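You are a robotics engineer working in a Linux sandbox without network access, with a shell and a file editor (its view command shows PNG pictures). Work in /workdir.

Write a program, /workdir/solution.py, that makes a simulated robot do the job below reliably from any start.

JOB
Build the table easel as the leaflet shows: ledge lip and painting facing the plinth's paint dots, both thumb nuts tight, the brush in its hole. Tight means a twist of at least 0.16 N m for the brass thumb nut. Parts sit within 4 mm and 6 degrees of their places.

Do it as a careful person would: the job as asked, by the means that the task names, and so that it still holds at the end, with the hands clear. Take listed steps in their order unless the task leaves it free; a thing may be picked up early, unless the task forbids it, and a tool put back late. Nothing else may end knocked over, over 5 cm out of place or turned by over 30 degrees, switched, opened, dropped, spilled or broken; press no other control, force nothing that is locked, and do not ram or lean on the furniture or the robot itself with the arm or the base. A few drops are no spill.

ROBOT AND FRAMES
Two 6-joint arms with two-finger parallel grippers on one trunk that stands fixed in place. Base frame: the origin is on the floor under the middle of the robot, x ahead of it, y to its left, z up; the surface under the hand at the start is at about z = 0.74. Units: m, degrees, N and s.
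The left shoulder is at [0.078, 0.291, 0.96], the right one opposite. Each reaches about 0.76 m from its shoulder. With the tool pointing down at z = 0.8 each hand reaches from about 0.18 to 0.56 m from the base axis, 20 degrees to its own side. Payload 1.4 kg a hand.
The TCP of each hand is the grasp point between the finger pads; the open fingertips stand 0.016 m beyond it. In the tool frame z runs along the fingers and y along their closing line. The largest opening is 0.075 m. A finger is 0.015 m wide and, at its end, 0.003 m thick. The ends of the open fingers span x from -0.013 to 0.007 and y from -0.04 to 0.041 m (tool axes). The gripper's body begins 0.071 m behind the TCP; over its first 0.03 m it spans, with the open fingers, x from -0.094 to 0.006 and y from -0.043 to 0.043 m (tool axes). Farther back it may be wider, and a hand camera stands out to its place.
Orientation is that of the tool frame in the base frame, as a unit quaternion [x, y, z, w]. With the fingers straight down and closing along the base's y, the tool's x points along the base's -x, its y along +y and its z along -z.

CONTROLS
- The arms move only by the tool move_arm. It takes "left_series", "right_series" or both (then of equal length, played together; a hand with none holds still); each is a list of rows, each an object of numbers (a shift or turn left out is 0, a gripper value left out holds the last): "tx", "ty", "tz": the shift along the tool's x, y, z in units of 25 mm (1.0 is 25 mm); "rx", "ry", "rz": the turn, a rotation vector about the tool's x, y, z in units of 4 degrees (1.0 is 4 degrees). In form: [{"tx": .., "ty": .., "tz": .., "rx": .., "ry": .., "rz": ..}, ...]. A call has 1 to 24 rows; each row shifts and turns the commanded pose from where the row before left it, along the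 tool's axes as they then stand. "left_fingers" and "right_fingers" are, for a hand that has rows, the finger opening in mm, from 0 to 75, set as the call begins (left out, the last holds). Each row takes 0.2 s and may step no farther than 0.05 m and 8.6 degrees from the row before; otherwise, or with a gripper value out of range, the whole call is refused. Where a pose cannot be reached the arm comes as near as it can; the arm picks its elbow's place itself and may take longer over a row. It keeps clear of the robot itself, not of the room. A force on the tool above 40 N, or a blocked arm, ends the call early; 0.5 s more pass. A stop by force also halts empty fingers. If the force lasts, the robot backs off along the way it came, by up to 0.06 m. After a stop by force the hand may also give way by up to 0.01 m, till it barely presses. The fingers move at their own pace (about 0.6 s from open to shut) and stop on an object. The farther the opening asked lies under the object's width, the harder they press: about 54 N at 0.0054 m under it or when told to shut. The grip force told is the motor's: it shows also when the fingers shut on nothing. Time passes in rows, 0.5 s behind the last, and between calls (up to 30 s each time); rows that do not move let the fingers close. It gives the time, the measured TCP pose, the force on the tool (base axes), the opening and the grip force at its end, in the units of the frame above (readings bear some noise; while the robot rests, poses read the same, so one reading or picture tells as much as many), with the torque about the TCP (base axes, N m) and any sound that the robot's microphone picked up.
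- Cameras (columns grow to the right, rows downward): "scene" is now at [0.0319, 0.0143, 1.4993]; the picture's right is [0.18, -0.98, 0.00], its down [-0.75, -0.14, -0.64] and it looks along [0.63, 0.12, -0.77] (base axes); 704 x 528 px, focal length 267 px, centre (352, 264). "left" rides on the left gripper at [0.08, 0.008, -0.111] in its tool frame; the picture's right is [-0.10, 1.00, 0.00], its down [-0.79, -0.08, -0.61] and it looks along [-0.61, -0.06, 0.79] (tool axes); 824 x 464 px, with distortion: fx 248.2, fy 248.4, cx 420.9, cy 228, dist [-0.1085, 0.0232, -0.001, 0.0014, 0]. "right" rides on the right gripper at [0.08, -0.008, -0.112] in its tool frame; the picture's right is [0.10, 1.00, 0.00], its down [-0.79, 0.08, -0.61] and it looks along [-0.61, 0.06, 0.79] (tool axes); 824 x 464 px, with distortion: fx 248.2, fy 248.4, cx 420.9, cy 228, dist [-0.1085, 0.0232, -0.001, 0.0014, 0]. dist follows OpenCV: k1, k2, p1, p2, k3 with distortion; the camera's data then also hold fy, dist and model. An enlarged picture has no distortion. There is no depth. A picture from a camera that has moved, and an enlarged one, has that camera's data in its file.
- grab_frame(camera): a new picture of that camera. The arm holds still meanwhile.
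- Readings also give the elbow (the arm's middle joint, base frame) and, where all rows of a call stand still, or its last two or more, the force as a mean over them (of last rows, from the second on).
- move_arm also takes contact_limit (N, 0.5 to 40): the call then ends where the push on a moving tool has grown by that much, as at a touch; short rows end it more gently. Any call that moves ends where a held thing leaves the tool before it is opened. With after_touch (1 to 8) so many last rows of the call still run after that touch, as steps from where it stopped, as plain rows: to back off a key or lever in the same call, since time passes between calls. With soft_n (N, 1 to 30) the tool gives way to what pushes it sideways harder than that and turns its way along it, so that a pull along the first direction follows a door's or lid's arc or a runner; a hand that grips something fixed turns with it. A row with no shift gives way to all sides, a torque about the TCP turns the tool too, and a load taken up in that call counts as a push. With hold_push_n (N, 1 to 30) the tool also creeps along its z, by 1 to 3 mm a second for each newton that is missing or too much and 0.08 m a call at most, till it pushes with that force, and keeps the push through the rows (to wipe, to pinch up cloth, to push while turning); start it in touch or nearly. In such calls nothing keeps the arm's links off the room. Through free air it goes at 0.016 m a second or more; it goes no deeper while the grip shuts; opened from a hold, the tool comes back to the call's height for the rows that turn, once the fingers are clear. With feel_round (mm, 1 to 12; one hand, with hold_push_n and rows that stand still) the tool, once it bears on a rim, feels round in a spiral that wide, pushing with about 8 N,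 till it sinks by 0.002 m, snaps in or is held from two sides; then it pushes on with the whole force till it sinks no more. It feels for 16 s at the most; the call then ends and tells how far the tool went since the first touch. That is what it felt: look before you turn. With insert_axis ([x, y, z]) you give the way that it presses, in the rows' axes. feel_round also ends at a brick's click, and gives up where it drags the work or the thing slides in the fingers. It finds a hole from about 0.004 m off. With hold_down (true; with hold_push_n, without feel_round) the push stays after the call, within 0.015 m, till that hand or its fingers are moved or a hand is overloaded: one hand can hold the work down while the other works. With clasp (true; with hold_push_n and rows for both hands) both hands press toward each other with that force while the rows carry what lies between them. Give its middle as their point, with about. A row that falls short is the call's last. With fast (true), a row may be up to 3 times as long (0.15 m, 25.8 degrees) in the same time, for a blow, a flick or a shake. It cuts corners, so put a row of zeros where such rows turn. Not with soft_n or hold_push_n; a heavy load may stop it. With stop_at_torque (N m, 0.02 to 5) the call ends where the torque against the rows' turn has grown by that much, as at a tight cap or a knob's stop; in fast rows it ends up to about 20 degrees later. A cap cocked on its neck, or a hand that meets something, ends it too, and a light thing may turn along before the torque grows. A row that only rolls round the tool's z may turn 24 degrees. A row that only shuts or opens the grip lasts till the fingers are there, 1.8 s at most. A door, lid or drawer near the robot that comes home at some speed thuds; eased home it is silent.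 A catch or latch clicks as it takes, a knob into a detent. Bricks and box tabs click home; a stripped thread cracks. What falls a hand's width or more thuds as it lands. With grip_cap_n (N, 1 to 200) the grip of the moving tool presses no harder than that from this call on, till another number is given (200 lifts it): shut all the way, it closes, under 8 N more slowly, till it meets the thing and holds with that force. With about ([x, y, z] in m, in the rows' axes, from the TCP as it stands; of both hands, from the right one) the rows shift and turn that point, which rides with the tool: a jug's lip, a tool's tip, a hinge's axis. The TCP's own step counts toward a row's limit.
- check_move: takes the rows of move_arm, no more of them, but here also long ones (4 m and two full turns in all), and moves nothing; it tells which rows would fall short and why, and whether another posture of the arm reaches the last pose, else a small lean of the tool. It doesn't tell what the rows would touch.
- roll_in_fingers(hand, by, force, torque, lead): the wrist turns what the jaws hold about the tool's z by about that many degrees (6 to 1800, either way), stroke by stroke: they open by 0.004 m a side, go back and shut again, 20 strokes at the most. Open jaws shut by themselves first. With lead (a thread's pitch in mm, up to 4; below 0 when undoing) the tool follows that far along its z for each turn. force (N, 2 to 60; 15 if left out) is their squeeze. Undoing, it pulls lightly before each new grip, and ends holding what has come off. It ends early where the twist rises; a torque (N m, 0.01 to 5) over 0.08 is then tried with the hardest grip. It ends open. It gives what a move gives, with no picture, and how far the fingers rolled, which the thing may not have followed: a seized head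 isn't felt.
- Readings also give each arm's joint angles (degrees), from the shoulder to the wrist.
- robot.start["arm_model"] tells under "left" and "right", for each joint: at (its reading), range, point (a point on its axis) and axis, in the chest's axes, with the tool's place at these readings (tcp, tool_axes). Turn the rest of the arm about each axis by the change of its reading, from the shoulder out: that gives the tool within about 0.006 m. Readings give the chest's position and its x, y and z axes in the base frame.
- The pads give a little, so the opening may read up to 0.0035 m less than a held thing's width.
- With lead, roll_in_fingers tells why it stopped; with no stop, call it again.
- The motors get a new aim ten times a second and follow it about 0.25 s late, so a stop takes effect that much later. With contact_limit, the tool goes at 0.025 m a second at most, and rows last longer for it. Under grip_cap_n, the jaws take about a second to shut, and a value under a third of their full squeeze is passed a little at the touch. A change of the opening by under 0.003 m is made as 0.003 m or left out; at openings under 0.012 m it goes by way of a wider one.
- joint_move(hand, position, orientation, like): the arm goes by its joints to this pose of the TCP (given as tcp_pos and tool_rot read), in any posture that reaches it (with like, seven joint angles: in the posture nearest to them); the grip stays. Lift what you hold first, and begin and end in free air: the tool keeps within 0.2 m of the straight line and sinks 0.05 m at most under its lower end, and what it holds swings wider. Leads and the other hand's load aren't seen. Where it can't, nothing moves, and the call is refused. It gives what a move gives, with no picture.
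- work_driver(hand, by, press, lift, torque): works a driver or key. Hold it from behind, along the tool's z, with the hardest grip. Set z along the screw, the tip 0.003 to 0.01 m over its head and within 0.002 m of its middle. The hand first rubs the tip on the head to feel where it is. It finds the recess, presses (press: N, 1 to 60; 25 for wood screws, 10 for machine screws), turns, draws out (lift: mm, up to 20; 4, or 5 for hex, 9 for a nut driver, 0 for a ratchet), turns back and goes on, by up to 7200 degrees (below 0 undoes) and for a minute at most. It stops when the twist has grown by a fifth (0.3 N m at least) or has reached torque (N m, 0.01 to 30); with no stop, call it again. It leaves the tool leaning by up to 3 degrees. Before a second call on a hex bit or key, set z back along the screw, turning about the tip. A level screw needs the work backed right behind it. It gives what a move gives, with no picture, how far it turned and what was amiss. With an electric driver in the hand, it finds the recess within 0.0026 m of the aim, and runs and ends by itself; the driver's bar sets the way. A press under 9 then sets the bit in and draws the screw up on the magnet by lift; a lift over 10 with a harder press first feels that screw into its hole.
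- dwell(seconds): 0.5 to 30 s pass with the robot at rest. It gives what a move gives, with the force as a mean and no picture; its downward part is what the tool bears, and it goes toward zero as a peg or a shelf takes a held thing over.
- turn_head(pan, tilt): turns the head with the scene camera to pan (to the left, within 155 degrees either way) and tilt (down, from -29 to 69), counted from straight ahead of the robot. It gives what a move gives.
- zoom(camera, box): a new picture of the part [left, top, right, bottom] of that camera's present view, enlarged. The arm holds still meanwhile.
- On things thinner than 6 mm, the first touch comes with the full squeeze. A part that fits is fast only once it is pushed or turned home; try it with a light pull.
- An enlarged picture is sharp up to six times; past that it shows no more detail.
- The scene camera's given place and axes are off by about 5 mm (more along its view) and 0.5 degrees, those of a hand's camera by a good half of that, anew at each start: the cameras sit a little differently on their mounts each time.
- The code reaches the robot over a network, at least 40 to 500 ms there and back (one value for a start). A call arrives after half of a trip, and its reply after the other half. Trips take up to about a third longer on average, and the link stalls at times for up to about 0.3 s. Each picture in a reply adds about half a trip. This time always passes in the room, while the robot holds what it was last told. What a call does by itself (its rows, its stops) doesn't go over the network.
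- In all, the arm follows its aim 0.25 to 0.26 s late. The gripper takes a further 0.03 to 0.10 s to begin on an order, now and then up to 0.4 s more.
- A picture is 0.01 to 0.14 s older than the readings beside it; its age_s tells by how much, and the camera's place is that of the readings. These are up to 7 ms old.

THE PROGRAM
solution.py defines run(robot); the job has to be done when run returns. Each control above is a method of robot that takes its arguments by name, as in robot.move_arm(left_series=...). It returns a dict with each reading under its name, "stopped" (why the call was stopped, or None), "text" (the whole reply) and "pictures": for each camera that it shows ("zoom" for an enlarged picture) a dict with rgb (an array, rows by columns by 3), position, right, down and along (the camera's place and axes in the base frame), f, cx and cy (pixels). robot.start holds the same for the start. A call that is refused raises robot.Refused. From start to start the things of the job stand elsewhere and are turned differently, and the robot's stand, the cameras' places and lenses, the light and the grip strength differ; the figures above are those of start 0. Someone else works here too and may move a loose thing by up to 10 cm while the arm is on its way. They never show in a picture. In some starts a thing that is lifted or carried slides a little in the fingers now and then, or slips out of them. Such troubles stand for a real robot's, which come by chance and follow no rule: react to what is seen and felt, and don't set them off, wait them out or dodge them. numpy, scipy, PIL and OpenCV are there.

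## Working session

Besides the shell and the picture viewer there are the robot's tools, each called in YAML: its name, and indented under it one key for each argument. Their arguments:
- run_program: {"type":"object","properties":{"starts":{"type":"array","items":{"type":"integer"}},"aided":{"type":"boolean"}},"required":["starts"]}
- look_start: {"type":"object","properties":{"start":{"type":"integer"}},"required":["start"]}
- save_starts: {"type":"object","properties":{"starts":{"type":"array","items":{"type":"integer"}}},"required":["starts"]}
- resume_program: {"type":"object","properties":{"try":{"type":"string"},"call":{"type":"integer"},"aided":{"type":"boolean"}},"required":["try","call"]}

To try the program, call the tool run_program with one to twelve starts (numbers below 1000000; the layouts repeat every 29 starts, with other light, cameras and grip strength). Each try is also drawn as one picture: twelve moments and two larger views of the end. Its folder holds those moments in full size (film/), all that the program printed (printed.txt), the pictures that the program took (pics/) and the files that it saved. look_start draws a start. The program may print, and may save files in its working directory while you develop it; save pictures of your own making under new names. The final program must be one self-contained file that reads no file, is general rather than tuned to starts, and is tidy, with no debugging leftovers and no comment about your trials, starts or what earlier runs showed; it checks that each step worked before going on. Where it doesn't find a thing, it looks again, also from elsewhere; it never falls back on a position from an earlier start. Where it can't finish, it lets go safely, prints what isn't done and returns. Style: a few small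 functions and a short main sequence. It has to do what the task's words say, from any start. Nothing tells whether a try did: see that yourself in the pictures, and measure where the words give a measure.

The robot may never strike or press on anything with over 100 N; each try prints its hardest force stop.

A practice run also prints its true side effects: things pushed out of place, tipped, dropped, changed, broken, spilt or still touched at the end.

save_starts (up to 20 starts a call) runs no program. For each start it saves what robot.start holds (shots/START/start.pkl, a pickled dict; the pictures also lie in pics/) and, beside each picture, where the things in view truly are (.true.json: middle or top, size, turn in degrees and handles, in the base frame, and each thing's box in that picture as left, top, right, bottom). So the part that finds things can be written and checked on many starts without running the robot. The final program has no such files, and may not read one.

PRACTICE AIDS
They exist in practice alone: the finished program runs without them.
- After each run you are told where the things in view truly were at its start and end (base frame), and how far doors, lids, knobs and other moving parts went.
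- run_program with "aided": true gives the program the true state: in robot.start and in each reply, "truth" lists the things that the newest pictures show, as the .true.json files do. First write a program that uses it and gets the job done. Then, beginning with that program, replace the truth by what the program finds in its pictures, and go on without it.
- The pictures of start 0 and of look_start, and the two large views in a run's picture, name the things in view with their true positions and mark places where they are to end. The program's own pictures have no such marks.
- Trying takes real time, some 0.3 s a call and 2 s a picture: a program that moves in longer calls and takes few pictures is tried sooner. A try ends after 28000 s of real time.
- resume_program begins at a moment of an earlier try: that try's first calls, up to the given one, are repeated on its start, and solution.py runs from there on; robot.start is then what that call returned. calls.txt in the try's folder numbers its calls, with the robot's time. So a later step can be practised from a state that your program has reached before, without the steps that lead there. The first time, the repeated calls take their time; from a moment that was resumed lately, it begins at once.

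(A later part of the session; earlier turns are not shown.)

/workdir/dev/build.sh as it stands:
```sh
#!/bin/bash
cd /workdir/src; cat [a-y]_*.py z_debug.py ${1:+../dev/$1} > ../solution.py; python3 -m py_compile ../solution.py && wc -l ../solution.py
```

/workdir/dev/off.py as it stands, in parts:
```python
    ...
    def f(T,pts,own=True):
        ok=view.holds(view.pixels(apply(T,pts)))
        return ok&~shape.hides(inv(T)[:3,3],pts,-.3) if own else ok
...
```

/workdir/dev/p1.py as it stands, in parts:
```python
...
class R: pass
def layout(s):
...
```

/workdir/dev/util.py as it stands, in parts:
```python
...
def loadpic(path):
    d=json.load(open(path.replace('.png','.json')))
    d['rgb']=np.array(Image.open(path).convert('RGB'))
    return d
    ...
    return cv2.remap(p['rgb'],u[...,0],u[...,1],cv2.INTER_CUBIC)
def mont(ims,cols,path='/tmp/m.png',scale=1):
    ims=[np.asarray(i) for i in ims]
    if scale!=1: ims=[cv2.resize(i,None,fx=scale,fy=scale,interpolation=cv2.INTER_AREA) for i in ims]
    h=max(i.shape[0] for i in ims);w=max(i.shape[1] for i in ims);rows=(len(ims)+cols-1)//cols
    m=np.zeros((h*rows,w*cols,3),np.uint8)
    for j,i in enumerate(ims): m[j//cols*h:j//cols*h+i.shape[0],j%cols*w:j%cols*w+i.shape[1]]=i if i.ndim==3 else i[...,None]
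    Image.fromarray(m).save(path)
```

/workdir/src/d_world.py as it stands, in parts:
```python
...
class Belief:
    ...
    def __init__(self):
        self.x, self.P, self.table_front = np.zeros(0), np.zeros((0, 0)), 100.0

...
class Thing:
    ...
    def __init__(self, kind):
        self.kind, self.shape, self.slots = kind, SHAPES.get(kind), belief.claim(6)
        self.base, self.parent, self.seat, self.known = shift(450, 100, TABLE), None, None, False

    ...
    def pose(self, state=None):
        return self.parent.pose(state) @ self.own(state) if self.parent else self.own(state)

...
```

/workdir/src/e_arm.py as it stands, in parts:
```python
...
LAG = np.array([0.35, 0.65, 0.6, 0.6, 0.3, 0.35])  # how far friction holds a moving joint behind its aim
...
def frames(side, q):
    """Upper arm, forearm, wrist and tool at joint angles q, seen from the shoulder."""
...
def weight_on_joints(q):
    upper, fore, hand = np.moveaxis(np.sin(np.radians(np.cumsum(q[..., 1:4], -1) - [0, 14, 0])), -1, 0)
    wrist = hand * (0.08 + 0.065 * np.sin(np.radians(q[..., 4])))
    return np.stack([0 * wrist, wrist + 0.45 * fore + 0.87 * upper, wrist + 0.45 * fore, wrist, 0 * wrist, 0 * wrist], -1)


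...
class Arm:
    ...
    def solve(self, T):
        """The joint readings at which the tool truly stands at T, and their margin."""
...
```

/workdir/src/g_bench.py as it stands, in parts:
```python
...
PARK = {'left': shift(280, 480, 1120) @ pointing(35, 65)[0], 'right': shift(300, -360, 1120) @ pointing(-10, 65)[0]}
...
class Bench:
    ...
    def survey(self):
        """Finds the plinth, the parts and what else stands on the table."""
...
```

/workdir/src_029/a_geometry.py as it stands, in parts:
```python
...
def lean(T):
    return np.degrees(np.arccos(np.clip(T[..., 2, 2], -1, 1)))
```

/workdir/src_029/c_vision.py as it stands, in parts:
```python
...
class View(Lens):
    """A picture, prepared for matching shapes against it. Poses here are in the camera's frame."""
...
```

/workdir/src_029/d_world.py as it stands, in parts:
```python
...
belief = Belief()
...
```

```bash
cd /workdir/dev; ls ../runs/029_start6/pics | head -16 | tr '\n' ' '; cat z.py; cat > s1.py <<'EOF'
from p1 import *
import off
class B(Builder):
    def park(s,*arms):
        for a in arms: a.q=a.solve(PARK[a.name])[0]
    def look(s,c,*a,**k): return View(loadpic(s.files.pop(0)),c)
for run in sys.argv[1:]:
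    n=int(run.split('start')[1]);S,W=layout(n%29);belief.__init__();r=R();r.start=S;j=B(r);t0=time.process_time()
    j.files=[f for f in sorted(glob.glob(run+'/pics/*.png')) if not f.split('/')[-1].startswith('000')][:6]
    j.survey();line=''
    for t in j.parts:
        if not t.known: line+=' %s:--'%t.kind[:2];continue
        c=[T for k,T in W if k==t.kind]
        if not c: line+=' %s:?'%t.kind[:2];continue
        T=min(c,key=lambda T:norm((T-t.pose())[:3,3]));d=(t.pose()-T)[:3,3]
        line+=' %s:%.0f/%.0f'%(t.kind[:2],norm(d[:2]),d[2])+('t%d'%lean(t.pose()) if t.kind!='upright' and lean(t.pose())>15 else '')
    print(n,line,'%.0fs'%(time.process_time()-t0),flush=True)
EOF
export OMP_NUM_THREADS=1 OPENBLAS_NUM_THREADS=1; (python3 s1.py ../runs/029_start{0,1,3,4,5,6} > /tmp/a.txt 2>&1 & python3 s1.py ../runs/029_start{8,9,10,11,12,13} > /tmp/b.txt 2>&1; wait); cat /tmp/a.txt /tmp/b.txt | cut -c1-200
```

```text
000_left.json 000_left.png 000_right.json 000_right.png 000_scene.json 000_scene.png 004_zoom.json 004_zoom.png 005_zoom.json 005_zoom.png 006_zoom.json 006_zoom.png 007_zoom.json 007_zoom.png 008_zoom.json 008_zoom.png # usage: z.py run no x0 y0 x1 y1 scale : enlarged crop with the fitted outline
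from off import *
run=None if len(sys.argv)<2 else (glob.glob('/workdir/runs/'+sys.argv[1]+'*') or [0])[0] if '_' not in sys.argv[1] else '/workdir/runs/'+sys.argv[1]
def fits(run):
    f=open(run+'/fits.pkl','rb');R=[]
    while True:
        try: R.append(pickle.load(f))
        except EOFError: return R
def picof(run,no):
    k=lambda p:int(os.path.basename(p).split('_')[0]);L=sorted(glob.glob(run+'/pics/*.png'),key=k)
    return loadpic([p for p in L if k(p)!=k(L[0])][no-1])
if __name__=='__main__':
  ims=[]
  for spec in sys.argv[2:]:
    no,x0,y0,x1,y1,s=map(int,spec.split(','));p=picof(run,no);v=Lens(p)
    im=cv2.resize((255*(p['rgb']/255.)**.7).astype(np.uint8),None,fx=s,fy=s,interpolation=cv2.INTER_CUBIC)
    for r in fits(run):
        if r[0]==no and r[3][0]>0: draw(im,v,SHAPES[r[1]],r[3][1],(255,0,255),s)
    ims.append(im[y0*s:y1*s,x0*s:x1*s])
  mont(ims,len(ims))
0  ca:4/-0 br:6/0 cl:4/-0 le:2/-0 ra:4/-0 up:6/-1 up:8/-0 sp:5/-1 sp:9/-1t22 nu:6/1 nu:6/1t23 13s
1  ca:6/-0 br:4/0 cl:6/-0 le:7/-0 ra:5/-1 up:6/-0 up:5/-1 sp:5/-1 sp:5/-1 nu:6/1 nu:5/1 13s
3  ca:4/-0 br:6/0 cl:3/-0 le:4/-1 ra:4/-0 up:1/0 up:4/-1 sp:2/-1 sp:2/-0 nu:3/1 nu:4/1 13s
4  ca:6/-0 br:6/0 cl:7/-0 le:7/-1 ra:7/-0 up:3/-1 up:4/-0 sp:3/-1 sp:5/-0 nu:3/1 nu:4/1 14s
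5  ca:1/-0 br:0/0 cl:3/-0 le:2/-1 ra:2/-0 up:5/-0 up:6/-0 sp:3/-1 sp:1/-1 nu:3/1 nu:2/1 13s
6  ca:6/-0 br:9/0 cl:7/-0 le:6/-1 ra:7/-0 up:7/-0 up:7/-0 sp:8/-1 sp:7/-1 nu:7/1 nu:-- 14s
8  ca:7/-0 br:3/0 cl:6/-0 le:6/-1 ra:7/-0 up:7/-0 up:8/-0 sp:5/-1 sp:5/-1 nu:6/1 nu:5/-0t54 13s
9  ca:8/-0 br:5/0 cl:8/-0 le:8/-1 ra:9/-1 up:28/-1 up:9/-0 sp:7/-0 sp:8/-1 nu:7/1 nu:8/1 14s
10  ca:4/-0 br:5/0 cl:3/-0 le:4/-1 ra:3/-0 up:4/-0 up:4/-0 sp:4/-1 sp:4/-0 nu:3/1 nu:4/1 14s
11  ca:5/-0 br:3/0 cl:3/-0 le:4/-1 ra:3/-0 up:2/-0 up:2/-1 sp:2/-1 sp:2/-1 nu:1/1 nu:1/1 14s
12  ca:3/-0 br:9/0 cl:3/-0 le:1/-0 ra:4/-0 up:7/-1 up:8/-1 sp:7/-0 sp:8/-1 nu:6/1 nu:8/1 13s
13  ca:10/-0 br:12/0 cl:9/-0 le:9/-1 ra:9/-0 up:9/-1 up:5/-0 sp:9/-1 sp:11/-6t20 nu:8/1 nu:9/1 14s
```

```bash
cd /workdir/dev; export OMP_NUM_THREADS=1 OPENBLAS_NUM_THREADS=1; (python3 mock.py 2 0 1 3 4 5 9 10 > /tmp/a.txt 2>&1 &  O4=-4 python3 mock.py 2 8 11 12 14 15 16 17 > /tmp/b.txt 2>&1; wait); cat /tmp/a.txt /tmp/b.txt | grep -v "is built" | cut -c1-400
```

```text
2 [425.  95.]  up:R0.8 up:R2.3 sp:L3.6 sp:R4.8 le:L5.1 ca:L0.3 cl:L0.2 ra:L0.1 nu:R0.5 [l 13 142] nu:Linf fetch(-69,0) <the nut was out of reach> ?nut nu:R1.5 [l 13 165] br:R0.2 | 738s cpu 42
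0 [475. 145.]  sp:L0.0 down(440,613) nu:L0.1 down(323,608) up:R0.8 up:R0.8 sp:L2.4 sp:R4.8 le:L2.7 ca:Linf down(494,59) ca:R0.3 cl:L0.1 ra:L0.1 nu:L0.2 [l 13 165] nu:R0.5 [l 13 165] br:R0.2 | 827s cpu 52
1 [475.  -5.]  sp:L0.0 down(415,489) up:R0.8 up:R0.8 sp:R1.7 sp:L1.7 le:L2.1 ca:L3.2 cl:L0.2 ra:L0.2 nu:R0.4 [r 13 165] nu:R1.4 [l 13 165] br:R0.2 | 770s cpu 46
3 [475.  -5.]  sp:L0.0 down(488,470) up:R0.8 up:R0.8 sp:L2.5 sp:R2.8 le:L2.1 ca:L3.1 cl:L0.2 ra:L0.2 nu:R0.7 [r 13 165] nu:R1.5 [l 13 165] br:R0.2 | 765s cpu 45
4 [425. 145.]  up:R0.8 up:R0.8 sp:L2.1 sp:R3.6 le:L2.8 ca:L0.4 cl:L0.1 ra:L0.1 nu:L0.2 [l 13 165] nu:R0.7 [l 13 165] br:R0.2 | 722s cpu 43
5 [475.  -5.]  up:R0.8 up:R0.8 sp:R1.7 sp:R4.8 le:L2.1 ca:L3.6 cl:L0.2 ra:L0.2 nu:L1.2 [r 13 165] nu:R1.4 [l 13 165] br:R0.2 | 726s cpu 38
9 [375. 145.]  up:R0.9 up:R3.2 sp:R4.8 sp:L6.5 le:L3.4 ca:L0.1 cl:L0.1 ra:L0.1 nu:R0.5 [l 13 165] nu:R3.1 [l 13 165] br:R0.2 NOWATCH | 721s cpu 44
10 [425.  95.]  up:R0.8 up:R0.8 sp:L1.7 sp:L3.6 le:L2.1 ca:L0.1 cl:L0.2 ra:L0.1 nu:R0.5 [l 13 142] nu:L1.4 [l 13 165] br:R0.2 | 726s cpu 41
Stopped: the nut was out of reach. Not done: second nut, brush, moving the hands away
2 [425.  95.]  up:R0.8 up:R2.3 sp:L3.6 sp:R4.8 le:L4.8 ca:L1.2 cl:L0.2 ra:L0.2 nu:R0.5 [l 18 120] nu:Linf <the nut was out of reach> ?nut nu:Linf <the nut was out of reach> ?nut nu:Linf <the nut was out of reach> ?nut nu:Linf <the nut was out of reach> | 573s cpu 37
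8 [475.  -5.]  up:R0.8 up:R0.8 sp:R1.6 sp:Linf fetch(-49,0) <the spacer was out of reach> ?spacer sp:R5.5 le:L2.5 ca:R5.0 cl:L0.3 ra:L0.3 nu:R0.9 [r 13 165] nu:R1.5 [l 13 157] br:R0.2 | 759s cpu 38
11 [375. 195.]  up:R0.8 up:R1.7 sp:L2.9 sp:R3.6 le:L2.6 ca:L0.1 cl:L0.4 ra:L0.2 nu:R1.5 [l 13 165] nu:L1.6 [l 13 165] br:R0.2 | 694s cpu 43
12 [425.  95.]  up:R0.8 up:R1.8 sp:L5.5 sp:R6.7 le:L2.5 ca:L0.9 cl:L0.2 ra:L0.2 nu:L0.4 [l 13 165] nu:R0.5 [l 18 120] br:R0.2 | 765s cpu 47
14 [425.  45.]  sp:L0.0 down(420,522) nu:L0.1 down(290,510) up:R0.8 up:R1.7 sp:L1.7 sp:R2.9 le:L2.1 ca:L1.5 cl:L0.8 ra:L0.2 nu:L0.3 [l 13 165] nu:R0.7 [r 13 120] br:R0.2 | 787s cpu 48
15 [475.  45.]  up:R0.8 up:R0.8 sp:L2.2 sp:R1.9 le:L2.1 ca:L5.2 cl:L0.2 ra:L0.2 nu:R0.7 [r 13 120] nu:R1.6 [l 13 165] br:R0.2 | 750s cpu 45
16 [475.  45.]  up:R0.8 up:R0.8 sp:R2.7 sp:L4.5 le:L5.7 ca:Linf down(465,44) ca:L2.8 cl:L0.2 ra:L0.2 nu:L0.4 [l 13 165] nu:R1.4 [r 13 120] br:R0.2 | 760s cpu 47
17 [375.  -5.]  up:R0.8 up:R0.9 sp:R1.7 sp:R4.8 le:R3.9 ca:L0.2 cl:L0.3 ra:L0.3 nu:R0.5 [r 13 150] nu:R0.6 [l 13 142] br:R0.2 | 720s cpu 40
```

```bash
cd /workdir; cat dev/e4.py; dev/build.sh e4.py
```

```text
def run(robot): main(robot)
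1828 ../solution.py
```

run_program:
  starts: [4,11]

```text
start 4: the program ran to its end; ended at 2982 s after 1776 calls; force stops 0; side effects: none; picture: runs/032_start4/film.png
truly, at the start (base frame, m): easel upright middle [0.325, -0.158, 0.764], turned -44.0 degrees; square spacer middle [0.231, 0.124, 0.752], turned 46.0 degrees; easel upright middle [0.385, -0.158, 0.764], turned -44.0 degrees; square spacer middle [0.455, -0.175, 0.76], turned -90.0 degrees; easel ledge middle [0.302, 0.449, 0.766], turned -95.0 degrees; painted canvas middle [0.529, 0.43, 0.798], turned -95.0 degrees; grooved clamp bar middle [0.383, 0.443, 0.764], turned -95.0 degrees; top rail middle [0.453, 0.437, 0.761], turned -95.0 degrees; chubby brush middle [0.525, -0.215, 0.815], turned -90.0 degrees; brass thumb nut middle [0.267, -0.161, 0.755], turned -115.0 degrees; brass thumb nut middle [0.623, -0.21, 0.747], turned 130.0 degrees; easel plinth middle [0.425, 0.145, 0.753], turned -90.0 degrees; upright board middle [0.405, -0.155, 0.755], turned -90.0 degrees; ledge board middle [0.398, 0.441, 0.751], turned -95.0 degrees
truly, at the end (base frame, m): easel upright middle [0.393, 0.062, 0.849], turned 0.0 degrees; easel upright middle [0.39, 0.232, 0.849], turned 0.0 degrees; easel ledge middle [0.381, 0.146, 0.8], turned -90.0 degrees; painted canvas middle [0.391, 0.147, 0.848], turned -90.0 degrees; grooved clamp bar middle [0.391, 0.148, 0.901], turned 91.0 degrees; top rail middle [0.391, 0.15, 0.933], turned 92.0 degrees; chubby brush middle [0.525, -0.215, 0.815], turned -90.0 degrees; brass thumb nut middle [0.388, 0.234, 0.944], turned -171.0 degrees; brass thumb nut middle [0.417, -0.143, 0.755], turned -145.0 degrees; ledge board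 middle [0.398, 0.441, 0.751], turned -95.0 degrees; upright board middle [0.405, -0.155, 0.755], turned -90.0 degrees
Stopped: the nut does not go in. Not done: second nut, brush, moving the hands away
15 troubles

start 11: the program ran to its end; ended at 1625 s after 828 calls; force stops 0; side effects: none; picture: runs/032_start11/film.png
truly, at the start (base frame, m): easel upright middle [0.275, -0.108, 0.764], turned -89.0 degrees; square spacer middle [0.367, 0.046, 0.752], turned -20.0 degrees; easel upright middle [0.335, -0.108, 0.764], turned -89.0 degrees; square spacer middle [0.405, -0.125, 0.76], turned -90.0 degrees; easel ledge middle [0.259, 0.495, 0.766], turned -90.0 degrees; painted canvas middle [0.486, 0.495, 0.798], turned -90.0 degrees; grooved clamp bar middle [0.33, 0.534, 0.764], turned 86.0 degrees; top rail middle [0.41, 0.495, 0.761], turned -90.0 degrees; chubby brush middle [0.475, -0.165, 0.815], turned -90.0 degrees; brass thumb nut middle [0.63, -0.062, 0.747], turned -105.0 degrees; brass thumb nut middle [0.557, -0.13, 0.747], turned -151.0 degrees; easel plinth middle [0.375, 0.195, 0.753], turned -90.0 degrees; ledge board middle [0.355, 0.495, 0.751], turned -90.0 degrees; upright board middle [0.355, -0.105, 0.755], turned -90.0 degrees; easel leaflet middle [0.644, 0.253, 0.873], turned -89.0 degrees
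truly, at the end (base frame, m): easel upright middle [0.4, 0.11, 0.849], turned -2.0 degrees; square spacer middle [0.4, 0.28, 0.778], turned 180.0 degrees; easel upright middle [0.4, 0.28, 0.849], turned 88.0 degrees; square spacer middle [0.4, 0.11, 0.778], turned 179.0 degrees; easel ledge middle [0.389, 0.195, 0.8], turned -90.0 degrees; painted canvas middle [0.4, 0.195, 0.848], turned -90.0 degrees; grooved clamp bar middle [0.4, 0.195, 0.901], turned 90.0 degrees; top rail middle [0.401, 0.195, 0.931], turned -90.0 degrees; chubby brush middle [0.329, 0.111, 0.813], turned 73.0 degrees; brass thumb nut middle [0.4, 0.28, 0.943], turned 53.0 degrees; brass thumb nut middle [0.4, 0.11, 0.943], turned 125.0 degrees; ledge board middle [0.355, 0.495, 0.751], turned -90.0 degrees
The easel is built.
1 troubles
```

```bash
cd /workdir; dev/lg 032_start4 "settle\|choose\|inspect\|press\|FAIL\|stroke\|torque grew" | cut -c1-200 | head -90
```

```text
[0 0s] STEP 0 survey [] cpu 1
[6 7s]   search plinth scene v1 0.98 [435.5 142.9 766.0 0.0 0.0 -0.3]
[7 7s]   search canvas scene v1 0.80 [535.0 428.6 798.0 -0.5 -0.0 -5.7]
[7 7s]   search brush scene v1 0.71 [527.9 -217.0 815.5 -0.2 -0.0 151.4]
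[8 7s]   search clamp bar scene v1 0.86 [390.4 442.5 763.6 -0.1 -0.0 174.7]
[8 7s]   search ledge scene v1 0.83 [320.4 448.6 762.4 0.1 3.3 -5.3]
[8 7s]   search rail scene v1 0.95 [460.4 436.2 760.6 -2.3 -0.0 174.8]
[8 7s]   search upright scene v1 0.75 [327.5 -155.3 763.9 90.1 -0.5 -0.3]
[8 7s]   search upright scene v1 0.70 [388.4 -158.2 763.2 90.3 -0.3 -0.1]
[8 7s]   search spacer scene v1 0.99 [457.9 -176.0 759.5 -1.5 0.2 179.7]
[8 7s]   search spacer scene v1 0.93 [235.6 125.5 751.5 0.3 0.9 45.8]
[8 7s]   search nut scene v1 0.82 [269.3 -160.4 755.6 -3.6 0.9 125.2]
[8 7s]   search nut scene v1 0.80 [625.8 -212.7 747.6 -5.2 -5.2 -0.1]
[8 7s] STEP 1 g [] cpu 15
[36 77s] CAL left [1.5 0.4 -0.1 0.1 -0.4 -0.1 0.0 0.1 0.2 -8.4 -0.5 3.5 0.2 0.4 0.3 1.3 0.3 -0.2] [425.7 142.4 766.0]
[36 77s] STEP 2 g [] cpu 19
[64 128s] CAL right [-0.1 0.5 0.9 -0.6 -0.3 -0.3 -0.1 -0.2 0.1 -0.3 -0.8 -0.8 0.1 0.1 0.1 -0.0 0.6 0.9] [425.9 142.3 766.0]
[64 128s] STEP 3 g [] cpu 24
[76 153s] PLINTH [369.6 142.4 766.0 0.0 0.0 0.8]
[76 153s] STEP 4 fit ['upright'] cpu 25
[85 168s] PICKED upright right w 15.1 [0.5 2.9 21.2]
[116 210s] SEATED upright [24.9 -85.3 81.3] [-0.3 0.1 -1.7 -0.3 0.0 0.5]
[116 210s] STEP 5 fit ['upright', 2] cpu 30
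[126 231s] PICKED upright right w 15.1 [0.3 2.6 20.4]
[163 290s] SEATED upright [25.1 85.2 82.0] [0.2 -0.1 -1.0 0.1 -0.3 0.2]
[163 290s] STEP 6 fit ['spacer'] cpu 37
[175 318s] PICKED spacer left w 29.2 [1.9 0.2 12.1]
[215 369s] SEATED spacer [24.1 -85.8 13.1] [-0.8 0.9 1.1 0.2 -0.8 0.0]
[215 369s] STEP 7 fit ['spacer', 2] cpu 47
[226 394s] PICKED spacer left w 29.0 [-0.2 -8.2 5.8]
[255 439s] SEATED spacer [24.7 85.1 12.4] [-0.1 -0.3 0.4 0.1 0.1 0.0]
[255 439s] STEP 8 fit ['ledge'] cpu 53
[269 468s] PICKED ledge left w 54.0 [-10.8 -28.2 9.6]
[312 532s] SEATED ledge [25.3 0.1 31.5] [0.3 0.1 -0.5 -0.1 0.6 -0.4]
[312 532s] STEP 9 fit ['canvas'] cpu 62
[325 558s] PICKED canvas left w 11.1 [0.1 -3.8 35.8]
[333 578s] SETDOWN canvas [242.0 153.5 790.0 0.0 0.0 -13.5]
[347 606s] PICKED canvas right w 11.1 [0.2 -4.0 37.8]
[399 682s] SEATED canvas [25.2 1.6 81.5] [0.2 1.6 -0.5 0.2 -0.1 -0.0]
[399 682s] STEP 10 fit ['clamp bar'] cpu 76
[411 706s] PICKED clamp bar left w 31.1 [0.2 4.3 6.4]
[479 802s] TROUBLE the clamp bar does not go in ['run', 'attempt', 'fit', 'insert', 'enter']
[488 825s] SETDOWN clamp bar [384.4 650.3 747.6 0.0 0.0 85.0]
[500 842s] PICKED clamp bar left w 31.3 [0.2 3.2 10.8]
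[558 921s] TROUBLE the clamp bar does not go in ['run', 'attempt', 'fit', 'insert', 'enter']
[567 946s] SETDOWN clamp bar [440.8 651.1 747.6 0.0 0.0 89.9]
[581 967s] PICKED clamp bar left w 31.1 [0.2 0.4 9.0]
[704 1111s] TROUBLE the clamp bar does not go in ['run', 'attempt', 'fit', 'insert', 'enter']
[713 1135s] SETDOWN clamp bar [407.5 641.5 747.6 0.0 0.0 75.9]
[727 1160s] PICKED clamp bar left w 31.3 [-0.3 18.1 9.5]
[856 1333s] TROUBLE the clamp bar does not go in ['run', 'attempt', 'fit', 'insert', 'enter']
[864 1355s] SETDOWN clamp bar [592.4 124.8 747.6 0.0 0.0 17.4]
[877 1375s] PICKED clamp bar left w 31.3 [-0.4 34.1 9.2]
[920 1424s] SEATED clamp bar [25.4 -4.4 135.4] [0.4 -4.4 0.4 -0.1 0.2 0.1]
[920 1424s] STEP 11 fit ['rail'] cpu 135
[934 1455s] PICKED rail left w 23.1 [-0.2 5.1 7.2]
[970 1501s] SEATED rail [24.2 -4.9 165.1] [-0.8 -4.9 0.1 -0.2 0.5 -0.0]
[970 1501s] STEP 12 fasten [1] cpu 145
[975 1514s]   search nut left v419 0.84 [354.1 -136.8 756.4 1.2 0.8 -109.5]
[975 1514s] TROUBLE the nut was not where it had been ['attempt', 'fasten', 'fit', 'pick']
[989 1542s] PICKED nut left w 26.7 [-3.3 -1.6 10.7]
[1012 1573s] SEATED nut [24.6 79.4 183.8] [-0.4 -5.6 -1.2 0.6 -0.1 0.0]
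[1013 1573s] STROKES left 13 [67.5 -90.0]
[1106 1831s]    REPLY move_arm None {'left hand out of reach, approached as far as the arm can': 'row 8 (row 8: joint 4 at its end (1 is at the shoulder); short by 0.005 
[1106 1831s] TROUBLE the left arm left hand out of reach, approached as far as the arm can ['withdraw', 'follow', '_t', 'trace', 'send', 'call']
[1107 1831s] STROKES left 13 [75.0 -90.0]
[1127 1864s]    REPLY move_arm None {'left hand out of reach, approached as far as the arm can': 'row 7 (row 7: joint 4 at its end (1 is at the shoulder); short by 0.006 
[1127 1864s] TROUBLE the left arm left hand out of reach, approached as far as the arm can ['withdraw', 'follow', '_t', 'trace', 'send', 'call']
[1128 1864s] STROKES left 13 [75.0 -90.0]
[1150 1893s] SEATED nut [25.3 84.6 178.2] [0.3 -0.4 0.2 0.2 -0.3 -0.8]
[1150 1893s] STEP 13 fasten [2] cpu 160
[1163 1918s] PICKED nut right w 26.9 [-4.7 5.2 9.9]
[1224 2021s] TROUBLE the nut does not go in ['attempt', 'fasten', 'fit', 'insert', 'enter']
[1232 2041s] SETDOWN nut [484.2 35.8 747.5 0.0 0.0 115.6]
[1247 2068s] PICKED nut right w 26.5 [-5.0 0.9 10.6]
[1322 2192s] TROUBLE the nut does not go in ['attempt', 'fasten', 'fit', 'insert', 'enter']
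[1330 2211s] SETDOWN nut [278.1 -64.1 755.5 0.0 0.0 -53.9]
[1342 2232s] PICKED nut right w 26.7 [6.9 0.4 11.0]
[1413 2348s] TROUBLE the nut does not go in ['attempt', 'fasten', 'fit', 'insert', 'enter']
[1422 2373s] SETDOWN nut [464.4 -59.8 755.5 0.0 0.0 -55.0]
[1431 2384s] PICKED nut right w 26.7 [5.4 0.4 11.6]
[1500 2500s] TROUBLE the nut does not go in ['attempt', 'fasten', 'fit', 'insert', 'enter']
[1508 2519s] SETDOWN nut [281.6 -154.2 755.5 0.0 0.0 95.1]
[1521 2538s] PICKED nut right w 26.5 [4.2 0.4 9.8]
[1593 2652s] TROUBLE the nut does not go in ['attempt', 'fasten', 'fit', 'insert', 'enter']
[1602 2676s] SETDOWN nut [493.9 14.2 747.5 0.0 0.0 -77.0]
[1613 2692s] PICKED nut right w 26.2 [7.0 0.4 11.2]
[1687 2811s] TROUBLE the nut does not go in ['attempt', 'fasten', 'fit', 'insert', 'enter']
[1696 2838s] SETDOWN nut [457.4 -57.6 755.5 -0.0 -0.0 -91.1]
[1706 2855s] PICKED nut right w 26.2 [4.6 3.1 10.6]
```

```bash
cd /workdir/dev; cat > d1.py <<'EOF'
from z import *
def moves(run):
    f=open(run+'/moves.pkl','rb');R=[]
    while True:
        try: R.append(pickle.load(f))
        except EOFError: return R
if __name__=='__main__':
  for run in sys.argv[1:]:
    M=moves('../runs/'+run)
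    for name in ('left','right'):
        R=[m for m in M if m['arm']==name and not m['stop'] and m['force']==0 and len(m['path'])>1 and ('go' in m['by'] or 'settle' in m['by'])]
        E=np.array([m['q']-m['aim'] for m in R]);Q=np.array([m['q'] for m in R]);D=np.array([np.tanh((m['path'][-1]-m['path'][-2])/0.08) for m in R]);X=np.array([m['x'] for m in R])
        print(run,name,len(R),'x',X[-1,:18].round(1))
        for j in range(6):
            A=np.c_[D[:,j],np.ones(len(R)),weight_on_joints(Q)[:,j]];c=np.linalg.lstsq(A,E[:,j],rcond=None)[0];r=E[:,j]-A@c
            print(j,'std %.2f'%E[:,j].std(),c,'res %.2f med %.2f'%(r.std(),np.median(abs(r))),'corr with elbow %.2f t %.2f'%(np.corrcoef(r,1/(Q[:,2]-10))[0,1],np.corrcoef(r,[m['t'] for m in R])[0,1]))
EOF
python3 d1.py 032_start4 032_start11
```

```text
032_start4 left 212 x [ 2.3  0.6 -0.2  0.  -0.6  0.  -0.   0.2  0.1 -8.5 -0.4  3.6  0.2  0.5  0.5  1.   0.8 -1. ]
0 std 0.34 [-0.3  -0.29  0.  ] res 0.30 med 0.19 corr with elbow 0.05 t 0.05
1 std 1.05 [-0.81 -0.6   0.71] res 0.98 med 0.56 corr with elbow -0.08 t 0.13
2 std 1.15 [-0.46 -2.01  4.7 ] res 1.08 med 0.72 corr with elbow 0.22 t -0.35
3 std 0.72 [-0.25 -0.46  5.31] res 0.67 med 0.42 corr with elbow -0.01 t 0.13
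4 std 2.02 [-0.33 -0.71  0.  ] res 2.01 med 0.79 corr with elbow 0.12 t -0.04
5 std 0.54 [-0.3  -0.44  0.  ] res 0.51 med 0.36 corr with elbow 0.08 t -0.09
032_start4 right 299 x [-0.2  0.5  0.6 -0.6 -0.3 -0.2 -0.1 -0.1 -0.1 -0.2 -0.7 -0.8  0.1  0.   0.1 -0.1  0.9  0.7]
0 std 0.23 [-0.14  0.21  0.  ] res 0.22 med 0.10 corr with elbow 0.22 t 0.40
1 std 0.79 [-0.98 -0.24 -0.14] res 0.41 med 0.26 corr with elbow 0.06 t -0.41
2 std 0.75 [-0.76  0.95 -1.57] res 0.62 med 0.32 corr with elbow 0.31 t -0.19
3 std 0.54 [-0.54  0.67 -2.28] res 0.44 med 0.27 corr with elbow -0.09 t 0.32
4 std 0.39 [-0.39 -0.52  0.  ] res 0.35 med 0.24 corr with elbow 0.07 t -0.66
5 std 0.26 [-0.38  0.01  0.  ] res 0.20 med 0.14 corr with elbow 0.36 t -0.21
032_start11 left 92 x [ 0.2 -1.4 -0.5  0.1 -0.3  0.2 -0.1  0.   0.3  0.5 -0.9  2.  -0.2  0.5  0.5  0.1 -1.6 -0.6]
0 std 0.26 [-0.24 -0.    0.  ] res 0.21 med 0.12 corr with elbow 0.04 t 0.26
1 std 0.68 [-0.84 -0.32  0.72] res 0.48 med 0.32 corr with elbow -0.05 t 0.25
2 std 0.80 [-0.38  0.89 -0.85] res 0.75 med 0.50 corr with elbow -0.08 t -0.28
3 std 0.60 [-0.36 -0.48  4.46] res 0.48 med 0.33 corr with elbow -0.03 t 0.24
4 std 0.39 [-0.39  0.04  0.  ] res 0.30 med 0.13 corr with elbow -0.20 t 0.05
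5 std 0.35 [-0.25 -0.05  0.  ] res 0.31 med 0.15 corr with elbow -0.00 t 0.22
032_start11 right 104 x [-0.4  0.8 -0.4 -0.6 -1.  -0.2 -0.1  0.1  0.1  1.9 -1.8 -1.   0.3  0.3  0.2 -0.4  1.1 -0.3]
0 std 0.53 [ 0.1  -0.38  0.  ] res 0.53 med 0.34 corr with elbow -0.04 t -0.60
1 std 0.61 [-0.29 -0.1  -0.57] res 0.44 med 0.24 corr with elbow -0.24 t -0.30
2 std 1.00 [-0.33 -0.34  2.96] res 0.94 med 0.45 corr with elbow 0.74 t 0.36
3 std 0.55 [-0.41 -0.61  1.57] res 0.47 med 0.27 corr with elbow -0.52 t -0.44
4 std 0.54 [-0.17 -0.23  0.  ] res 0.53 med 0.29 corr with elbow 0.39 t -0.23
5 std 0.30 [-0.31 -0.08  0.  ] res 0.25 med 0.13 corr with elbow -0.05 t -0.35
```

```bash
cd /workdir; awk '/STEP 10/,/SETDOWN clamp/' runs/032_start4/log.txt | cut -c1-150 | grep -v "obs upright\|choose" | head -70
```

```text
[399 682s] STEP 10 fit ['clamp bar'] cpu 76
[403 694s]   obs clamp bar left v159 OK 0.84 [0.5 -2.9 1.4 0.2 0.3 -0.1] -> [382.4 441.3 765.0]
[405 696s]   obs clamp bar left v160 OK 0.83 [-0.8 1.8 -0.7 0.3 0.2 0.2] -> [382.3 441.9 764.6]
[408 702s]   settle 2 [-0.1 0.9 -0.9] [-0.2 0.1 0.2] droop [0.5 -0.3 -0.5 1.0 0.1 0.5]
[411 706s]   obs clamp bar left v161 OK 0.84 [0.6 0.9 0.1 0.4 0.0 -0.0] -> [381.2 442.0 798.4]
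[411 706s] PICKED clamp bar left w 31.1 [0.2 4.3 6.4]
[412 706s]   obs plinth scene v162 OK 0.83 [-0.5 -0.9 -0.0 -0.1 0.1 -0.1] -> [369.6 143.2 766.0]
[415 715s]   obs clamp bar left v163 OK 0.83 [-0.2 0.7 0.3 0.2 -0.1 0.1] -> [391.1 146.1 974.2]
[419 719s]   obs clamp bar left v164 OK 0.85 [-0.2 0.1 0.0 -0.0 -0.0 0.1] -> [389.6 146.7 971.5]
[419 719s]   obs clamp bar right v165 OK 0.91 [0.6 -0.1 -0.8 0.1 0.2 0.0] -> [389.5 146.6 971.3]
[419 719s]   obs clamp bar scene v166 OK 0.83 [-1.2 -1.6 -0.8 0.2 0.3 0.2] -> [388.8 145.4 970.5]
[419 719s]   inspect clamp bar 3 [-5.1 0.4 69.5] [0.8 0.9 0.3]
[425 733s]   settle 5 [-3.1 6.1 -3.6] [0.6 2.3 -0.7] droop [0.4 1.3 -0.3 1.0 0.2 0.5]
[428 733s]   obs clamp bar left v167 FAIL 0.33 [-0.6 -0.0 0.2 -0.8 0.1 -1.4] -> [392.1 150.8 940.0]
[428 733s]   obs clamp bar right v168 FAIL 0.31 [-0.4 -0.4 -4.6 -2.0 0.1 0.2] -> [392.1 150.8 940.0]
[428 733s]   obs clamp bar scene v169 FAIL 0.40 [2.0 -0.4 2.1 -0.2 -0.4 0.3] -> [392.1 150.8 940.0]
[428 733s]   obs clamp bar left v167 OK 0.79 [-0.3 -0.4 -0.1 -6.7 -0.0 0.2] -> [392.0 150.5 939.9]
[428 733s]   obs clamp bar right v168 OK 0.90 [0.6 1.4 -0.1 0.1 -0.2 0.1] -> [392.0 151.0 940.0]
[428 733s]   obs clamp bar scene v169 OK 0.85 [-0.3 -0.6 -0.0 0.2 0.2 0.2] -> [391.8 150.7 939.8]
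[428 733s]   inspect clamp bar 3 [-2.3 4.7 38.8] [-4.3 0.5 0.6]
[434 746s]   settle 5 [-0.6 -0.4 -1.0] [0.2 0.1 -0.0] droop [0.3 0.1 -1.5 1.1 -0.0 0.4]
[437 746s]   obs clamp bar left v170 OK 0.88 [-0.0 0.1 0.3 0.2 -0.0 0.0] -> [394.5 144.3 942.4]
[437 746s]   obs clamp bar right v171 OK 0.91 [0.5 1.1 0.1 0.0 -0.0 0.1] -> [394.5 144.6 942.4]
[437 746s]   obs clamp bar scene v172 OK 0.80 [-0.0 -0.3 0.1 0.2 0.3 0.3] -> [394.6 144.6 942.4]
[437 746s]   inspect clamp bar 3 [0.1 0.2 41.4] [0.2 0.0 0.3]
[438 750s]   press [29] {} -> [0.3 0.6 29.8] [-0.0 -0.3 0.2] [1.7, 0.4, 1.0]
[441 750s]   obs clamp bar left v173 OK 0.81 [-0.0 0.0 -0.0 0.0 -0.1 0.0] -> [395.3 144.4 930.6]
[441 750s]   obs clamp bar right v174 OK 0.91 [0.4 0.6 0.2 -0.0 -0.0 0.0] -> [395.3 144.5 930.7]
[441 750s]   obs clamp bar scene v175 OK 0.82 [0.1 -0.5 0.1 0.2 0.1 0.2] -> [395.3 144.3 930.7]
[441 750s]   inspect clamp bar 3 [0.4 0.4 29.7] [-0.0 -0.3 0.1]
[442 753s]   press [14.7 0.0 0.0] {} -> [1.0 0.9 18.1] [0.1 -0.1 0.1] [-0.8, 1.4, -0.3]
[443 755s]   press [7 0 0] {} -> [1.4 0.8 8.8] [0.0 -0.3 0.1] [1.8, -0.3, 0.3]
[444 756s]   press [9] {} -> [-1.0 1.6 9.2] [0.2 0.4 0.1] [-1.9, 0.8, -1.3]
[445 758s]   press [-3] {} -> [2.6 -0.0 4.5] [-0.2 -0.4 0.2] [1.4, 0.3, 4.5]
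[446 762s]   press [-3.0 1.0 2.5] {} -> [3.0 1.2 4.3] [-0.1 -0.7 0.4] [0.5, -0.6, 3.2]
[449 762s]   obs clamp bar left v176 OK 0.99 [-0.0 0.0 -0.3 -0.1 0.0 0.0] -> [398.0 142.7 906.5]
[449 762s]   obs clamp bar right v177 OK 0.80 [0.5 0.6 -0.3 -0.1 0.1 -0.2] -> [398.0 142.8 906.5]
[449 762s]   obs clamp bar scene v178 OK 0.97 [0.2 -0.8 -0.2 0.3 0.1 0.2] -> [398.0 142.4 906.4]
[449 762s]   inspect clamp bar 3 [1.1 -0.6 5.4] [-0.2 -0.8 0.4]
[450 764s]   press [9] {} -> [-0.7 -0.1 11.9] [0.0 0.1 0.3] [-0.9, 0.9, -1.2]
[451 766s]   press [-3] {} -> [1.7 0.0 5.2] [-0.2 -0.5 0.1] [2.2, -0.5, 6.7]
[452 770s]   press [-3.0 1.0 3.0] {} -> [2.0 0.7 5.0] [-0.2 -0.6 0.2] [0.3, -0.8, 3.9]
[455 770s]   obs clamp bar left v179 OK 1.00 [0.0 0.0 -0.1 -0.1 0.0 0.0] -> [399.0 141.9 907.1]
[455 770s]   obs clamp bar right v180 OK 0.80 [0.2 1.4 -0.5 -0.1 0.1 -0.3] -> [399.0 142.3 907.0]
[455 770s]   obs clamp bar scene v181 OK 0.85 [0.2 -0.2 -0.1 0.2 0.2 0.2] -> [399.0 142.2 907.1]
[455 770s]   inspect clamp bar 3 [0.2 -0.8 6.1] [-0.3 -0.7 0.1]
[456 772s]   press [9] {} -> [-0.7 0.9 12.6] [-0.0 0.1 0.0] [-0.6, 0.7, 0.3]
[457 774s]   press [-3] {} -> [-0.2 0.2 6.0] [-0.2 0.0 0.0] [1.5, 1.0, 6.0]
[458 778s]   press [-3.0 1.0 3.5] {} -> [-0.0 0.8 5.9] [-0.3 -0.2 0.2] [1.4, -1.1, 5.5]
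[461 778s]   obs clamp bar left v182 OK 0.99 [0.0 -0.0 -0.1 -0.0 -0.0 0.0] -> [399.3 142.2 907.0]
[461 778s]   obs clamp bar right v183 OK 0.80 [0.1 1.5 -0.5 -0.1 0.1 -0.3] -> [399.3 142.7 907.0]
[461 778s]   obs clamp bar scene v184 OK 0.86 [0.1 0.1 0.1 0.3 0.1 0.2] -> [399.3 142.8 907.1]
[461 778s]   inspect clamp bar 3 [-0.3 -0.6 6.1] [-0.3 -0.3 0.1]
[462 780s]   press [9] {} -> [-1.3 0.1 12.6] [-0.0 0.3 -0.0] [-1.8, 0.7, -1.7]
[463 782s]   press [-3] {} -> [-1.1 -0.2 5.8] [-0.2 0.3 -0.1] [1.5, 0.0, 6.8]
[464 786s]   press [-3.0 1.0 4.0] {} -> [-0.8 0.5 5.6] [-0.3 -0.0 0.1] [1.6, -0.9, 4.3]
[467 786s]   obs clamp bar left v185 OK 0.99 [0.0 -0.0 -0.1 -0.1 0.0 0.0] -> [399.6 142.5 907.1]
[467 786s]   obs clamp bar right v186 OK 0.81 [0.1 1.4 -0.7 -0.0 0.0 -0.2] -> [399.6 143.0 907.1]
[467 786s]   obs clamp bar scene v187 OK 0.86 [0.0 -0.1 -0.2 0.2 0.2 0.2] -> [399.5 142.9 907.1]
[467 786s]   inspect clamp bar 3 [-0.4 -0.6 6.1] [-0.3 -0.1 0.0]
[468 788s]   press [9] {} -> [-1.4 0.8 12.7] [0.0 0.5 -0.1] [-2.0, -0.1, -2.9]
[469 790s]   press [-3] {} -> [-1.2 0.5 5.8] [-0.2 0.3 0.0] [0.0, -0.4, 6.3]
[470 794s]   press [-3.0 1.0 4.5] {} -> [-0.8 0.7 5.4] [-0.2 0.0 0.1] [1.1, -0.8, 5.0]
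[473 794s]   obs clamp bar left v188 OK 1.00 [0.0 -0.0 -0.0 -0.1 -0.0 0.0] -> [399.8 142.7 907.0]
[473 794s]   obs clamp bar right v189 OK 0.81 [0.2 1.2 -0.5 -0.0 0.0 -0.2] -> [399.8 143.0 907.0]
[473 794s]   obs clamp bar scene v190 OK 0.87 [0.0 -0.1 -0.2 0.2 0.0 0.2] -> [399.7 143.0 907.0]
[473 794s]   inspect clamp bar 3 [-0.5 -0.4 6.0] [-0.3 -0.1 0.0]
[474 796s]   press [9] {} -> [-2.2 1.0 10.9] [-0.0 0.6 0.0] [-1.1, 0.5, -1.9]
[475 798s]   press [-3] {} -> [-1.1 0.0 5.6] [-0.1 0.3 -0.1] [1.9, 0.9, 6.6]
[476 802s]   press [-3.0 1.0 5.0] {} -> [-0.9 0.7 5.9] [-0.3 -0.1 0.2] [1.2, -1.4, 4.9]
```

```bash
cd /workdir; awk '/STEP 13/,/SETDOWN nut/' runs/032_start4/log.txt | cut -c1-140 | grep -v "choose" | head -64
```

```text
[1150 1893s] STEP 13 fasten [2] cpu 160
[1154 1904s]   obs nut right v443 OK 0.64 [-0.6 -0.1 4.5 5.3 4.5 0.0] -> [622.3 -212.6 750.0]
[1156 1906s]   obs nut right v444 OK 0.67 [0.4 -2.9 1.9 0.2 0.4 -0.1] -> [622.3 -213.2 749.9]
[1160 1914s]   settle 3 [-1.9 -0.0 -0.4] [0.2 0.3 -0.1] droop [-0.2 1.5 -2.5 0.8 0.3 -0.2]
[1163 1918s]   obs nut right v445 OK 0.89 [0.5 -1.7 0.3 -0.5 -0.1 0.1] -> [618.0 -216.3 777.8]
[1163 1918s] PICKED nut right w 26.9 [-4.7 5.2 9.9]
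[1164 1918s]   obs plinth scene v446 OK 0.85 [0.5 -0.3 -0.1 -0.1 0.1 -0.1] -> [370.3 142.7 766.0]
[1166 1924s]   obs nut right v447 OK 0.84 [1.3 -0.5 -0.7 0.1 -0.4 0.0] -> [395.7 54.0 976.2]
[1168 1929s]   obs upright right v448 OK 0.66 [0.1 3.1 0.5 -1.4 -0.0 0.3] -> [396.5 56.4 847.1]
[1168 1929s]   obs nut right v448 OK 0.80 [0.9 -0.3 -0.1 0.1 -0.3 0.1] -> [396.8 52.6 975.6]
[1168 1929s]   inspect nut 1 [-0.1 -2.4 24.6] [-0.1 0.3 -0.2]
[1173 1939s]   settle 4 [-0.2 0.5 -0.9] [-0.1 0.0 -0.0] droop [-0.1 -0.3 0.3 -0.7 0.5 -0.2]
[1174 1939s]   obs upright right v449 OK 0.76 [-0.2 0.8 -0.8 -1.2 -0.4 -0.0] -> [396.7 56.7 847.1]
[1174 1939s]   obs nut right v449 OK 0.83 [0.7 -0.2 -0.2 -0.0 -0.2 0.0] -> [397.3 55.3 964.8]
[1174 1939s]   inspect nut 1 [0.4 -1.2 13.8] [0.1 -0.1 -0.1]
[1175 1941s]   settle 1 [-0.1 0.2 0.9] [-0.3 -0.1 0.0] droop [-0.1 -0.1 0.1 -0.5 0.5 -0.1]
[1176 1941s]   obs upright right v450 OK 0.79 [0.6 0.4 -0.4 -0.4 -0.4 -0.1] -> [396.7 56.9 847.1]
[1176 1941s]   obs nut right v450 OK 0.83 [0.5 -0.2 -0.3 0.1 -0.2 0.0] -> [396.3 56.9 966.0]
[1176 1941s]   inspect nut 1 [-0.4 -0.3 15.0] [0.0 -0.2 0.1]
[1177 1944s]   press [1] {} -> [2.6 2.2 9.7] [-0.2 -1.5 -0.1] [2.8, 3.4, 3.5]
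[1178 1947s]   press [1.0 1.0 2.5] {} -> [-0.5 1.4 8.5] [-0.1 -1.0 -0.1] [-0.5, -1.3, 1.2]
[1179 1947s]   obs upright right v451 OK 0.73 [0.9 0.9 -0.1 -0.2 -0.1 -0.1] -> [396.7 57.2 847.1]
[1179 1947s]   obs nut right v451 OK 0.81 [0.3 -0.3 -0.2 0.0 -0.1 -0.0] -> [395.5 58.4 959.7]
[1179 1947s]   inspect nut 1 [-1.1 0.6 8.7] [-0.2 -0.9 -0.1]
[1185 1959s]   settle 5 [-0.8 0.0 1.1] [-0.0 0.0 -0.1] droop [-0.3 -0.0 0.7 -1.2 0.6 -0.2]
[1186 1959s]   obs upright right v452 OK 0.79 [1.7 -0.5 -0.3 -0.1 -0.3 -0.1] -> [396.9 57.2 847.1]
[1186 1959s]   obs nut right v452 OK 0.85 [0.3 -0.3 -0.2 -0.0 -0.1 0.0] -> [395.6 58.1 965.7]
[1186 1959s]   inspect nut 1 [-1.4 0.1 14.7] [-0.0 0.1 0.0]
[1188 1964s]   settle 2 [-0.4 -0.1 -2.3] [0.2 0.2 -0.1] droop [-0.3 -0.2 0.7 -1.0 0.7 -0.2]
[1189 1964s]   obs upright right v453 OK 0.72 [0.9 -0.1 -0.6 -0.0 -0.3 -0.2] -> [396.9 57.2 847.1]
[1189 1964s]   obs nut right v453 OK 0.81 [0.3 -0.2 -0.2 -0.0 -0.1 -0.0] -> [396.4 57.7 962.6]
[1189 1964s]   inspect nut 1 [-0.5 -0.3 11.6] [-0.1 0.3 -0.0]
[1190 1966s]   press [1] {} -> [3.0 2.2 8.9] [-0.4 -1.5 -0.0] [3.4, 4.5, 3.5]
[1191 1969s]   press [1.0 1.0 3.0] {} -> [1.7 -0.1 8.4] [-0.6 -1.1 -0.4] [-1.7, -1.1, 0.9]
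[1192 1969s]   obs upright right v454 OK 0.77 [1.1 0.9 0.0 -0.1 -0.2 -0.1] -> [397.0 57.4 847.1]
[1192 1969s]   obs nut right v454 OK 0.78 [0.3 -0.2 -0.2 0.1 -0.1 0.1] -> [397.8 57.6 959.2]
[1192 1969s]   inspect nut 1 [1.0 -0.8 8.2] [-0.6 -0.9 -0.4]
[1196 1977s]   settle 3 [0.1 -0.1 0.3] [-0.0 0.0 -0.1] droop [-0.2 -0.4 0.7 -1.1 0.4 -0.1]
[1197 1977s]   obs upright right v455 OK 0.71 [0.6 -0.4 -0.3 -0.3 0.3 0.1] -> [397.1 57.4 847.1]
[1197 1977s]   obs nut right v455 OK 0.83 [0.2 -0.3 -0.1 -0.0 0.0 0.0] -> [396.3 58.9 965.0]
[1197 1977s]   inspect nut 1 [-0.8 0.1 14.0] [-0.0 0.1 0.0]
[1198 1980s]   press [1] {} -> [2.4 2.0 9.1] [-0.0 -1.3 -0.1] [2.0, 4.1, 2.6]
[1199 1983s]   press [1.0 1.0 3.5] {} -> [0.1 1.5 8.0] [-0.1 -1.1 -0.1] [-2.3, -1.8, -0.7]
[1200 1983s]   obs upright right v456 OK 0.85 [1.3 1.0 -0.1 0.2 -0.1 -0.1] -> [397.1 57.7 847.1]
[1200 1983s]   obs nut right v456 OK 0.82 [0.2 -0.2 -0.1 -0.0 -0.0 0.0] -> [396.5 59.7 958.8]
[1200 1983s]   inspect nut 1 [-0.5 0.9 7.8] [-0.1 -0.9 -0.1]
[1202 1987s]   settle 1 [-0.5 0.6 1.1] [-0.1 -0.0 0.2] droop [-0.3 -0.4 0.9 -1.2 0.4 -0.2]
[1203 1987s]   obs upright right v457 OK 0.79 [2.0 0.1 0.3 0.0 -0.2 -0.1] -> [397.4 57.7 847.1]
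[1203 1987s]   obs nut right v457 OK 0.84 [0.1 -0.2 -0.0 -0.1 -0.1 0.0] -> [396.0 59.8 965.3]
[1203 1987s]   inspect nut 1 [-1.6 0.7 14.3] [0.0 0.1 -0.1]
[1205 1991s]   settle 2 [-0.3 0.2 -2.0] [0.1 0.1 0.1] droop [-0.3 -0.5 1.0 -1.3 0.4 -0.4]
[1206 1991s]   obs upright right v458 OK 0.70 [1.0 -0.9 -0.5 0.1 -0.2 -0.0] -> [397.5 57.4 847.1]
[1206 1991s]   obs nut right v458 OK 0.81 [0.1 -0.2 -0.1 -0.0 -0.0 0.0] -> [396.9 59.6 963.3]
[1206 1991s]   inspect nut 1 [-0.7 0.9 12.3] [0.0 0.1 -0.1]
[1207 1994s]   settle 1 [-0.1 -0.0 -0.1] [-0.2 -0.2 0.2] droop [-0.3 -0.2 0.5 -0.8 0.4 -0.4]
[1208 1994s]   obs upright right v459 OK 0.76 [1.2 -0.3 -0.2 0.1 -0.1 -0.1] -> [397.7 57.3 847.1]
[1208 1994s]   obs nut right v459 OK 0.83 [0.2 -0.2 -0.1 -0.1 -0.1 0.0] -> [396.8 58.4 964.3]
[1208 1994s]   inspect nut 1 [-1.1 -0.0 13.3] [-0.0 -0.1 -0.1]
[1209 1996s]   press [1] {} -> [1.4 1.4 8.3] [-0.1 -1.1 -0.1] [2.9, 3.6, 3.3]
[1210 2000s]   press [1.0 1.0 4.0] {} -> [-0.1 -1.0 7.4] [-0.2 -0.4 -0.1] [-1.7, -4.8, -0.8]
[1211 2000s]   obs upright right v460 OK 0.84 [0.7 1.6 0.2 0.1 -0.2 -0.1] -> [397.7 57.9 847.1]
[1211 2000s]   obs nut right v460 OK 0.82 [0.1 -0.2 -0.1 -0.0 -0.0 0.0] -> [397.2 57.7 958.1]
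[1211 2000s]   inspect nut 1 [-0.5 -1.4 7.1] [-0.2 -0.4 -0.2]
[1213 2003s]   settle 1 [0.3 -0.6 0.3] [0.1 0.0 -0.2] droop [-0.3 -0.2 0.6 -0.9 0.4 -0.3]
```

```bash
cd /workdir/dev; cat > d2.py <<'EOF'
from d1 import *
import matplotlib; matplotlib.use('Agg'); import matplotlib.pyplot as plt
fig,ax=plt.subplots(4,2,figsize=(16,11))
i=0
for run in sys.argv[1:]:
    M=moves('../runs/'+run)
    for name in ('left','right'):
        side=1 if name=='right' else -1
        R=[m for m in M if m['arm']==name and not m['stop'] and m['force']==0 and len(m['path'])>1 and ('go' in m['by'] or 'settle' in m['by'])]
        Q=np.array([m['q'] for m in R]);A=np.array([m['aim'] for m in R]);D=np.array([np.tanh((m['path'][-1]-m['path'][-2])/0.08) for m in R]);t=[m['t'] for m in R]
        Tq=frames(side,Q+LAG*D)[-1];Ta=frames(side,A)[-1]
        dp=(Tq-Ta)[:,:3,3];dr=Rotation.from_matrix(Tq[:,:3,:3]@np.swapaxes(Ta[:,:3,:3],1,2)).as_rotvec(degrees=True)
        ax[i,0].plot(t,dp,'.');ax[i,1].plot(t,dr,'.');ax[i,0].set_title(run+name);ax[i,0].set_ylim(-15,15);ax[i,1].set_ylim(-2.5,2.5);ax[i,0].grid();ax[i,1].grid();i+=1
plt.tight_layout();plt.savefig('/tmp/m.png',dpi=90)
EOF
python3 d2.py 032_start4 032_start11
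```

```text
Traceback (most recent call last):
  File "/workdir/dev/d2.py", line 2, in <module>
    import matplotlib; matplotlib.use('Agg'); import matplotlib.pyplot as plt
    ^^^^^^^^^^^^^^^^^
ModuleNotFoundError: No module named 'matplotlib'
```

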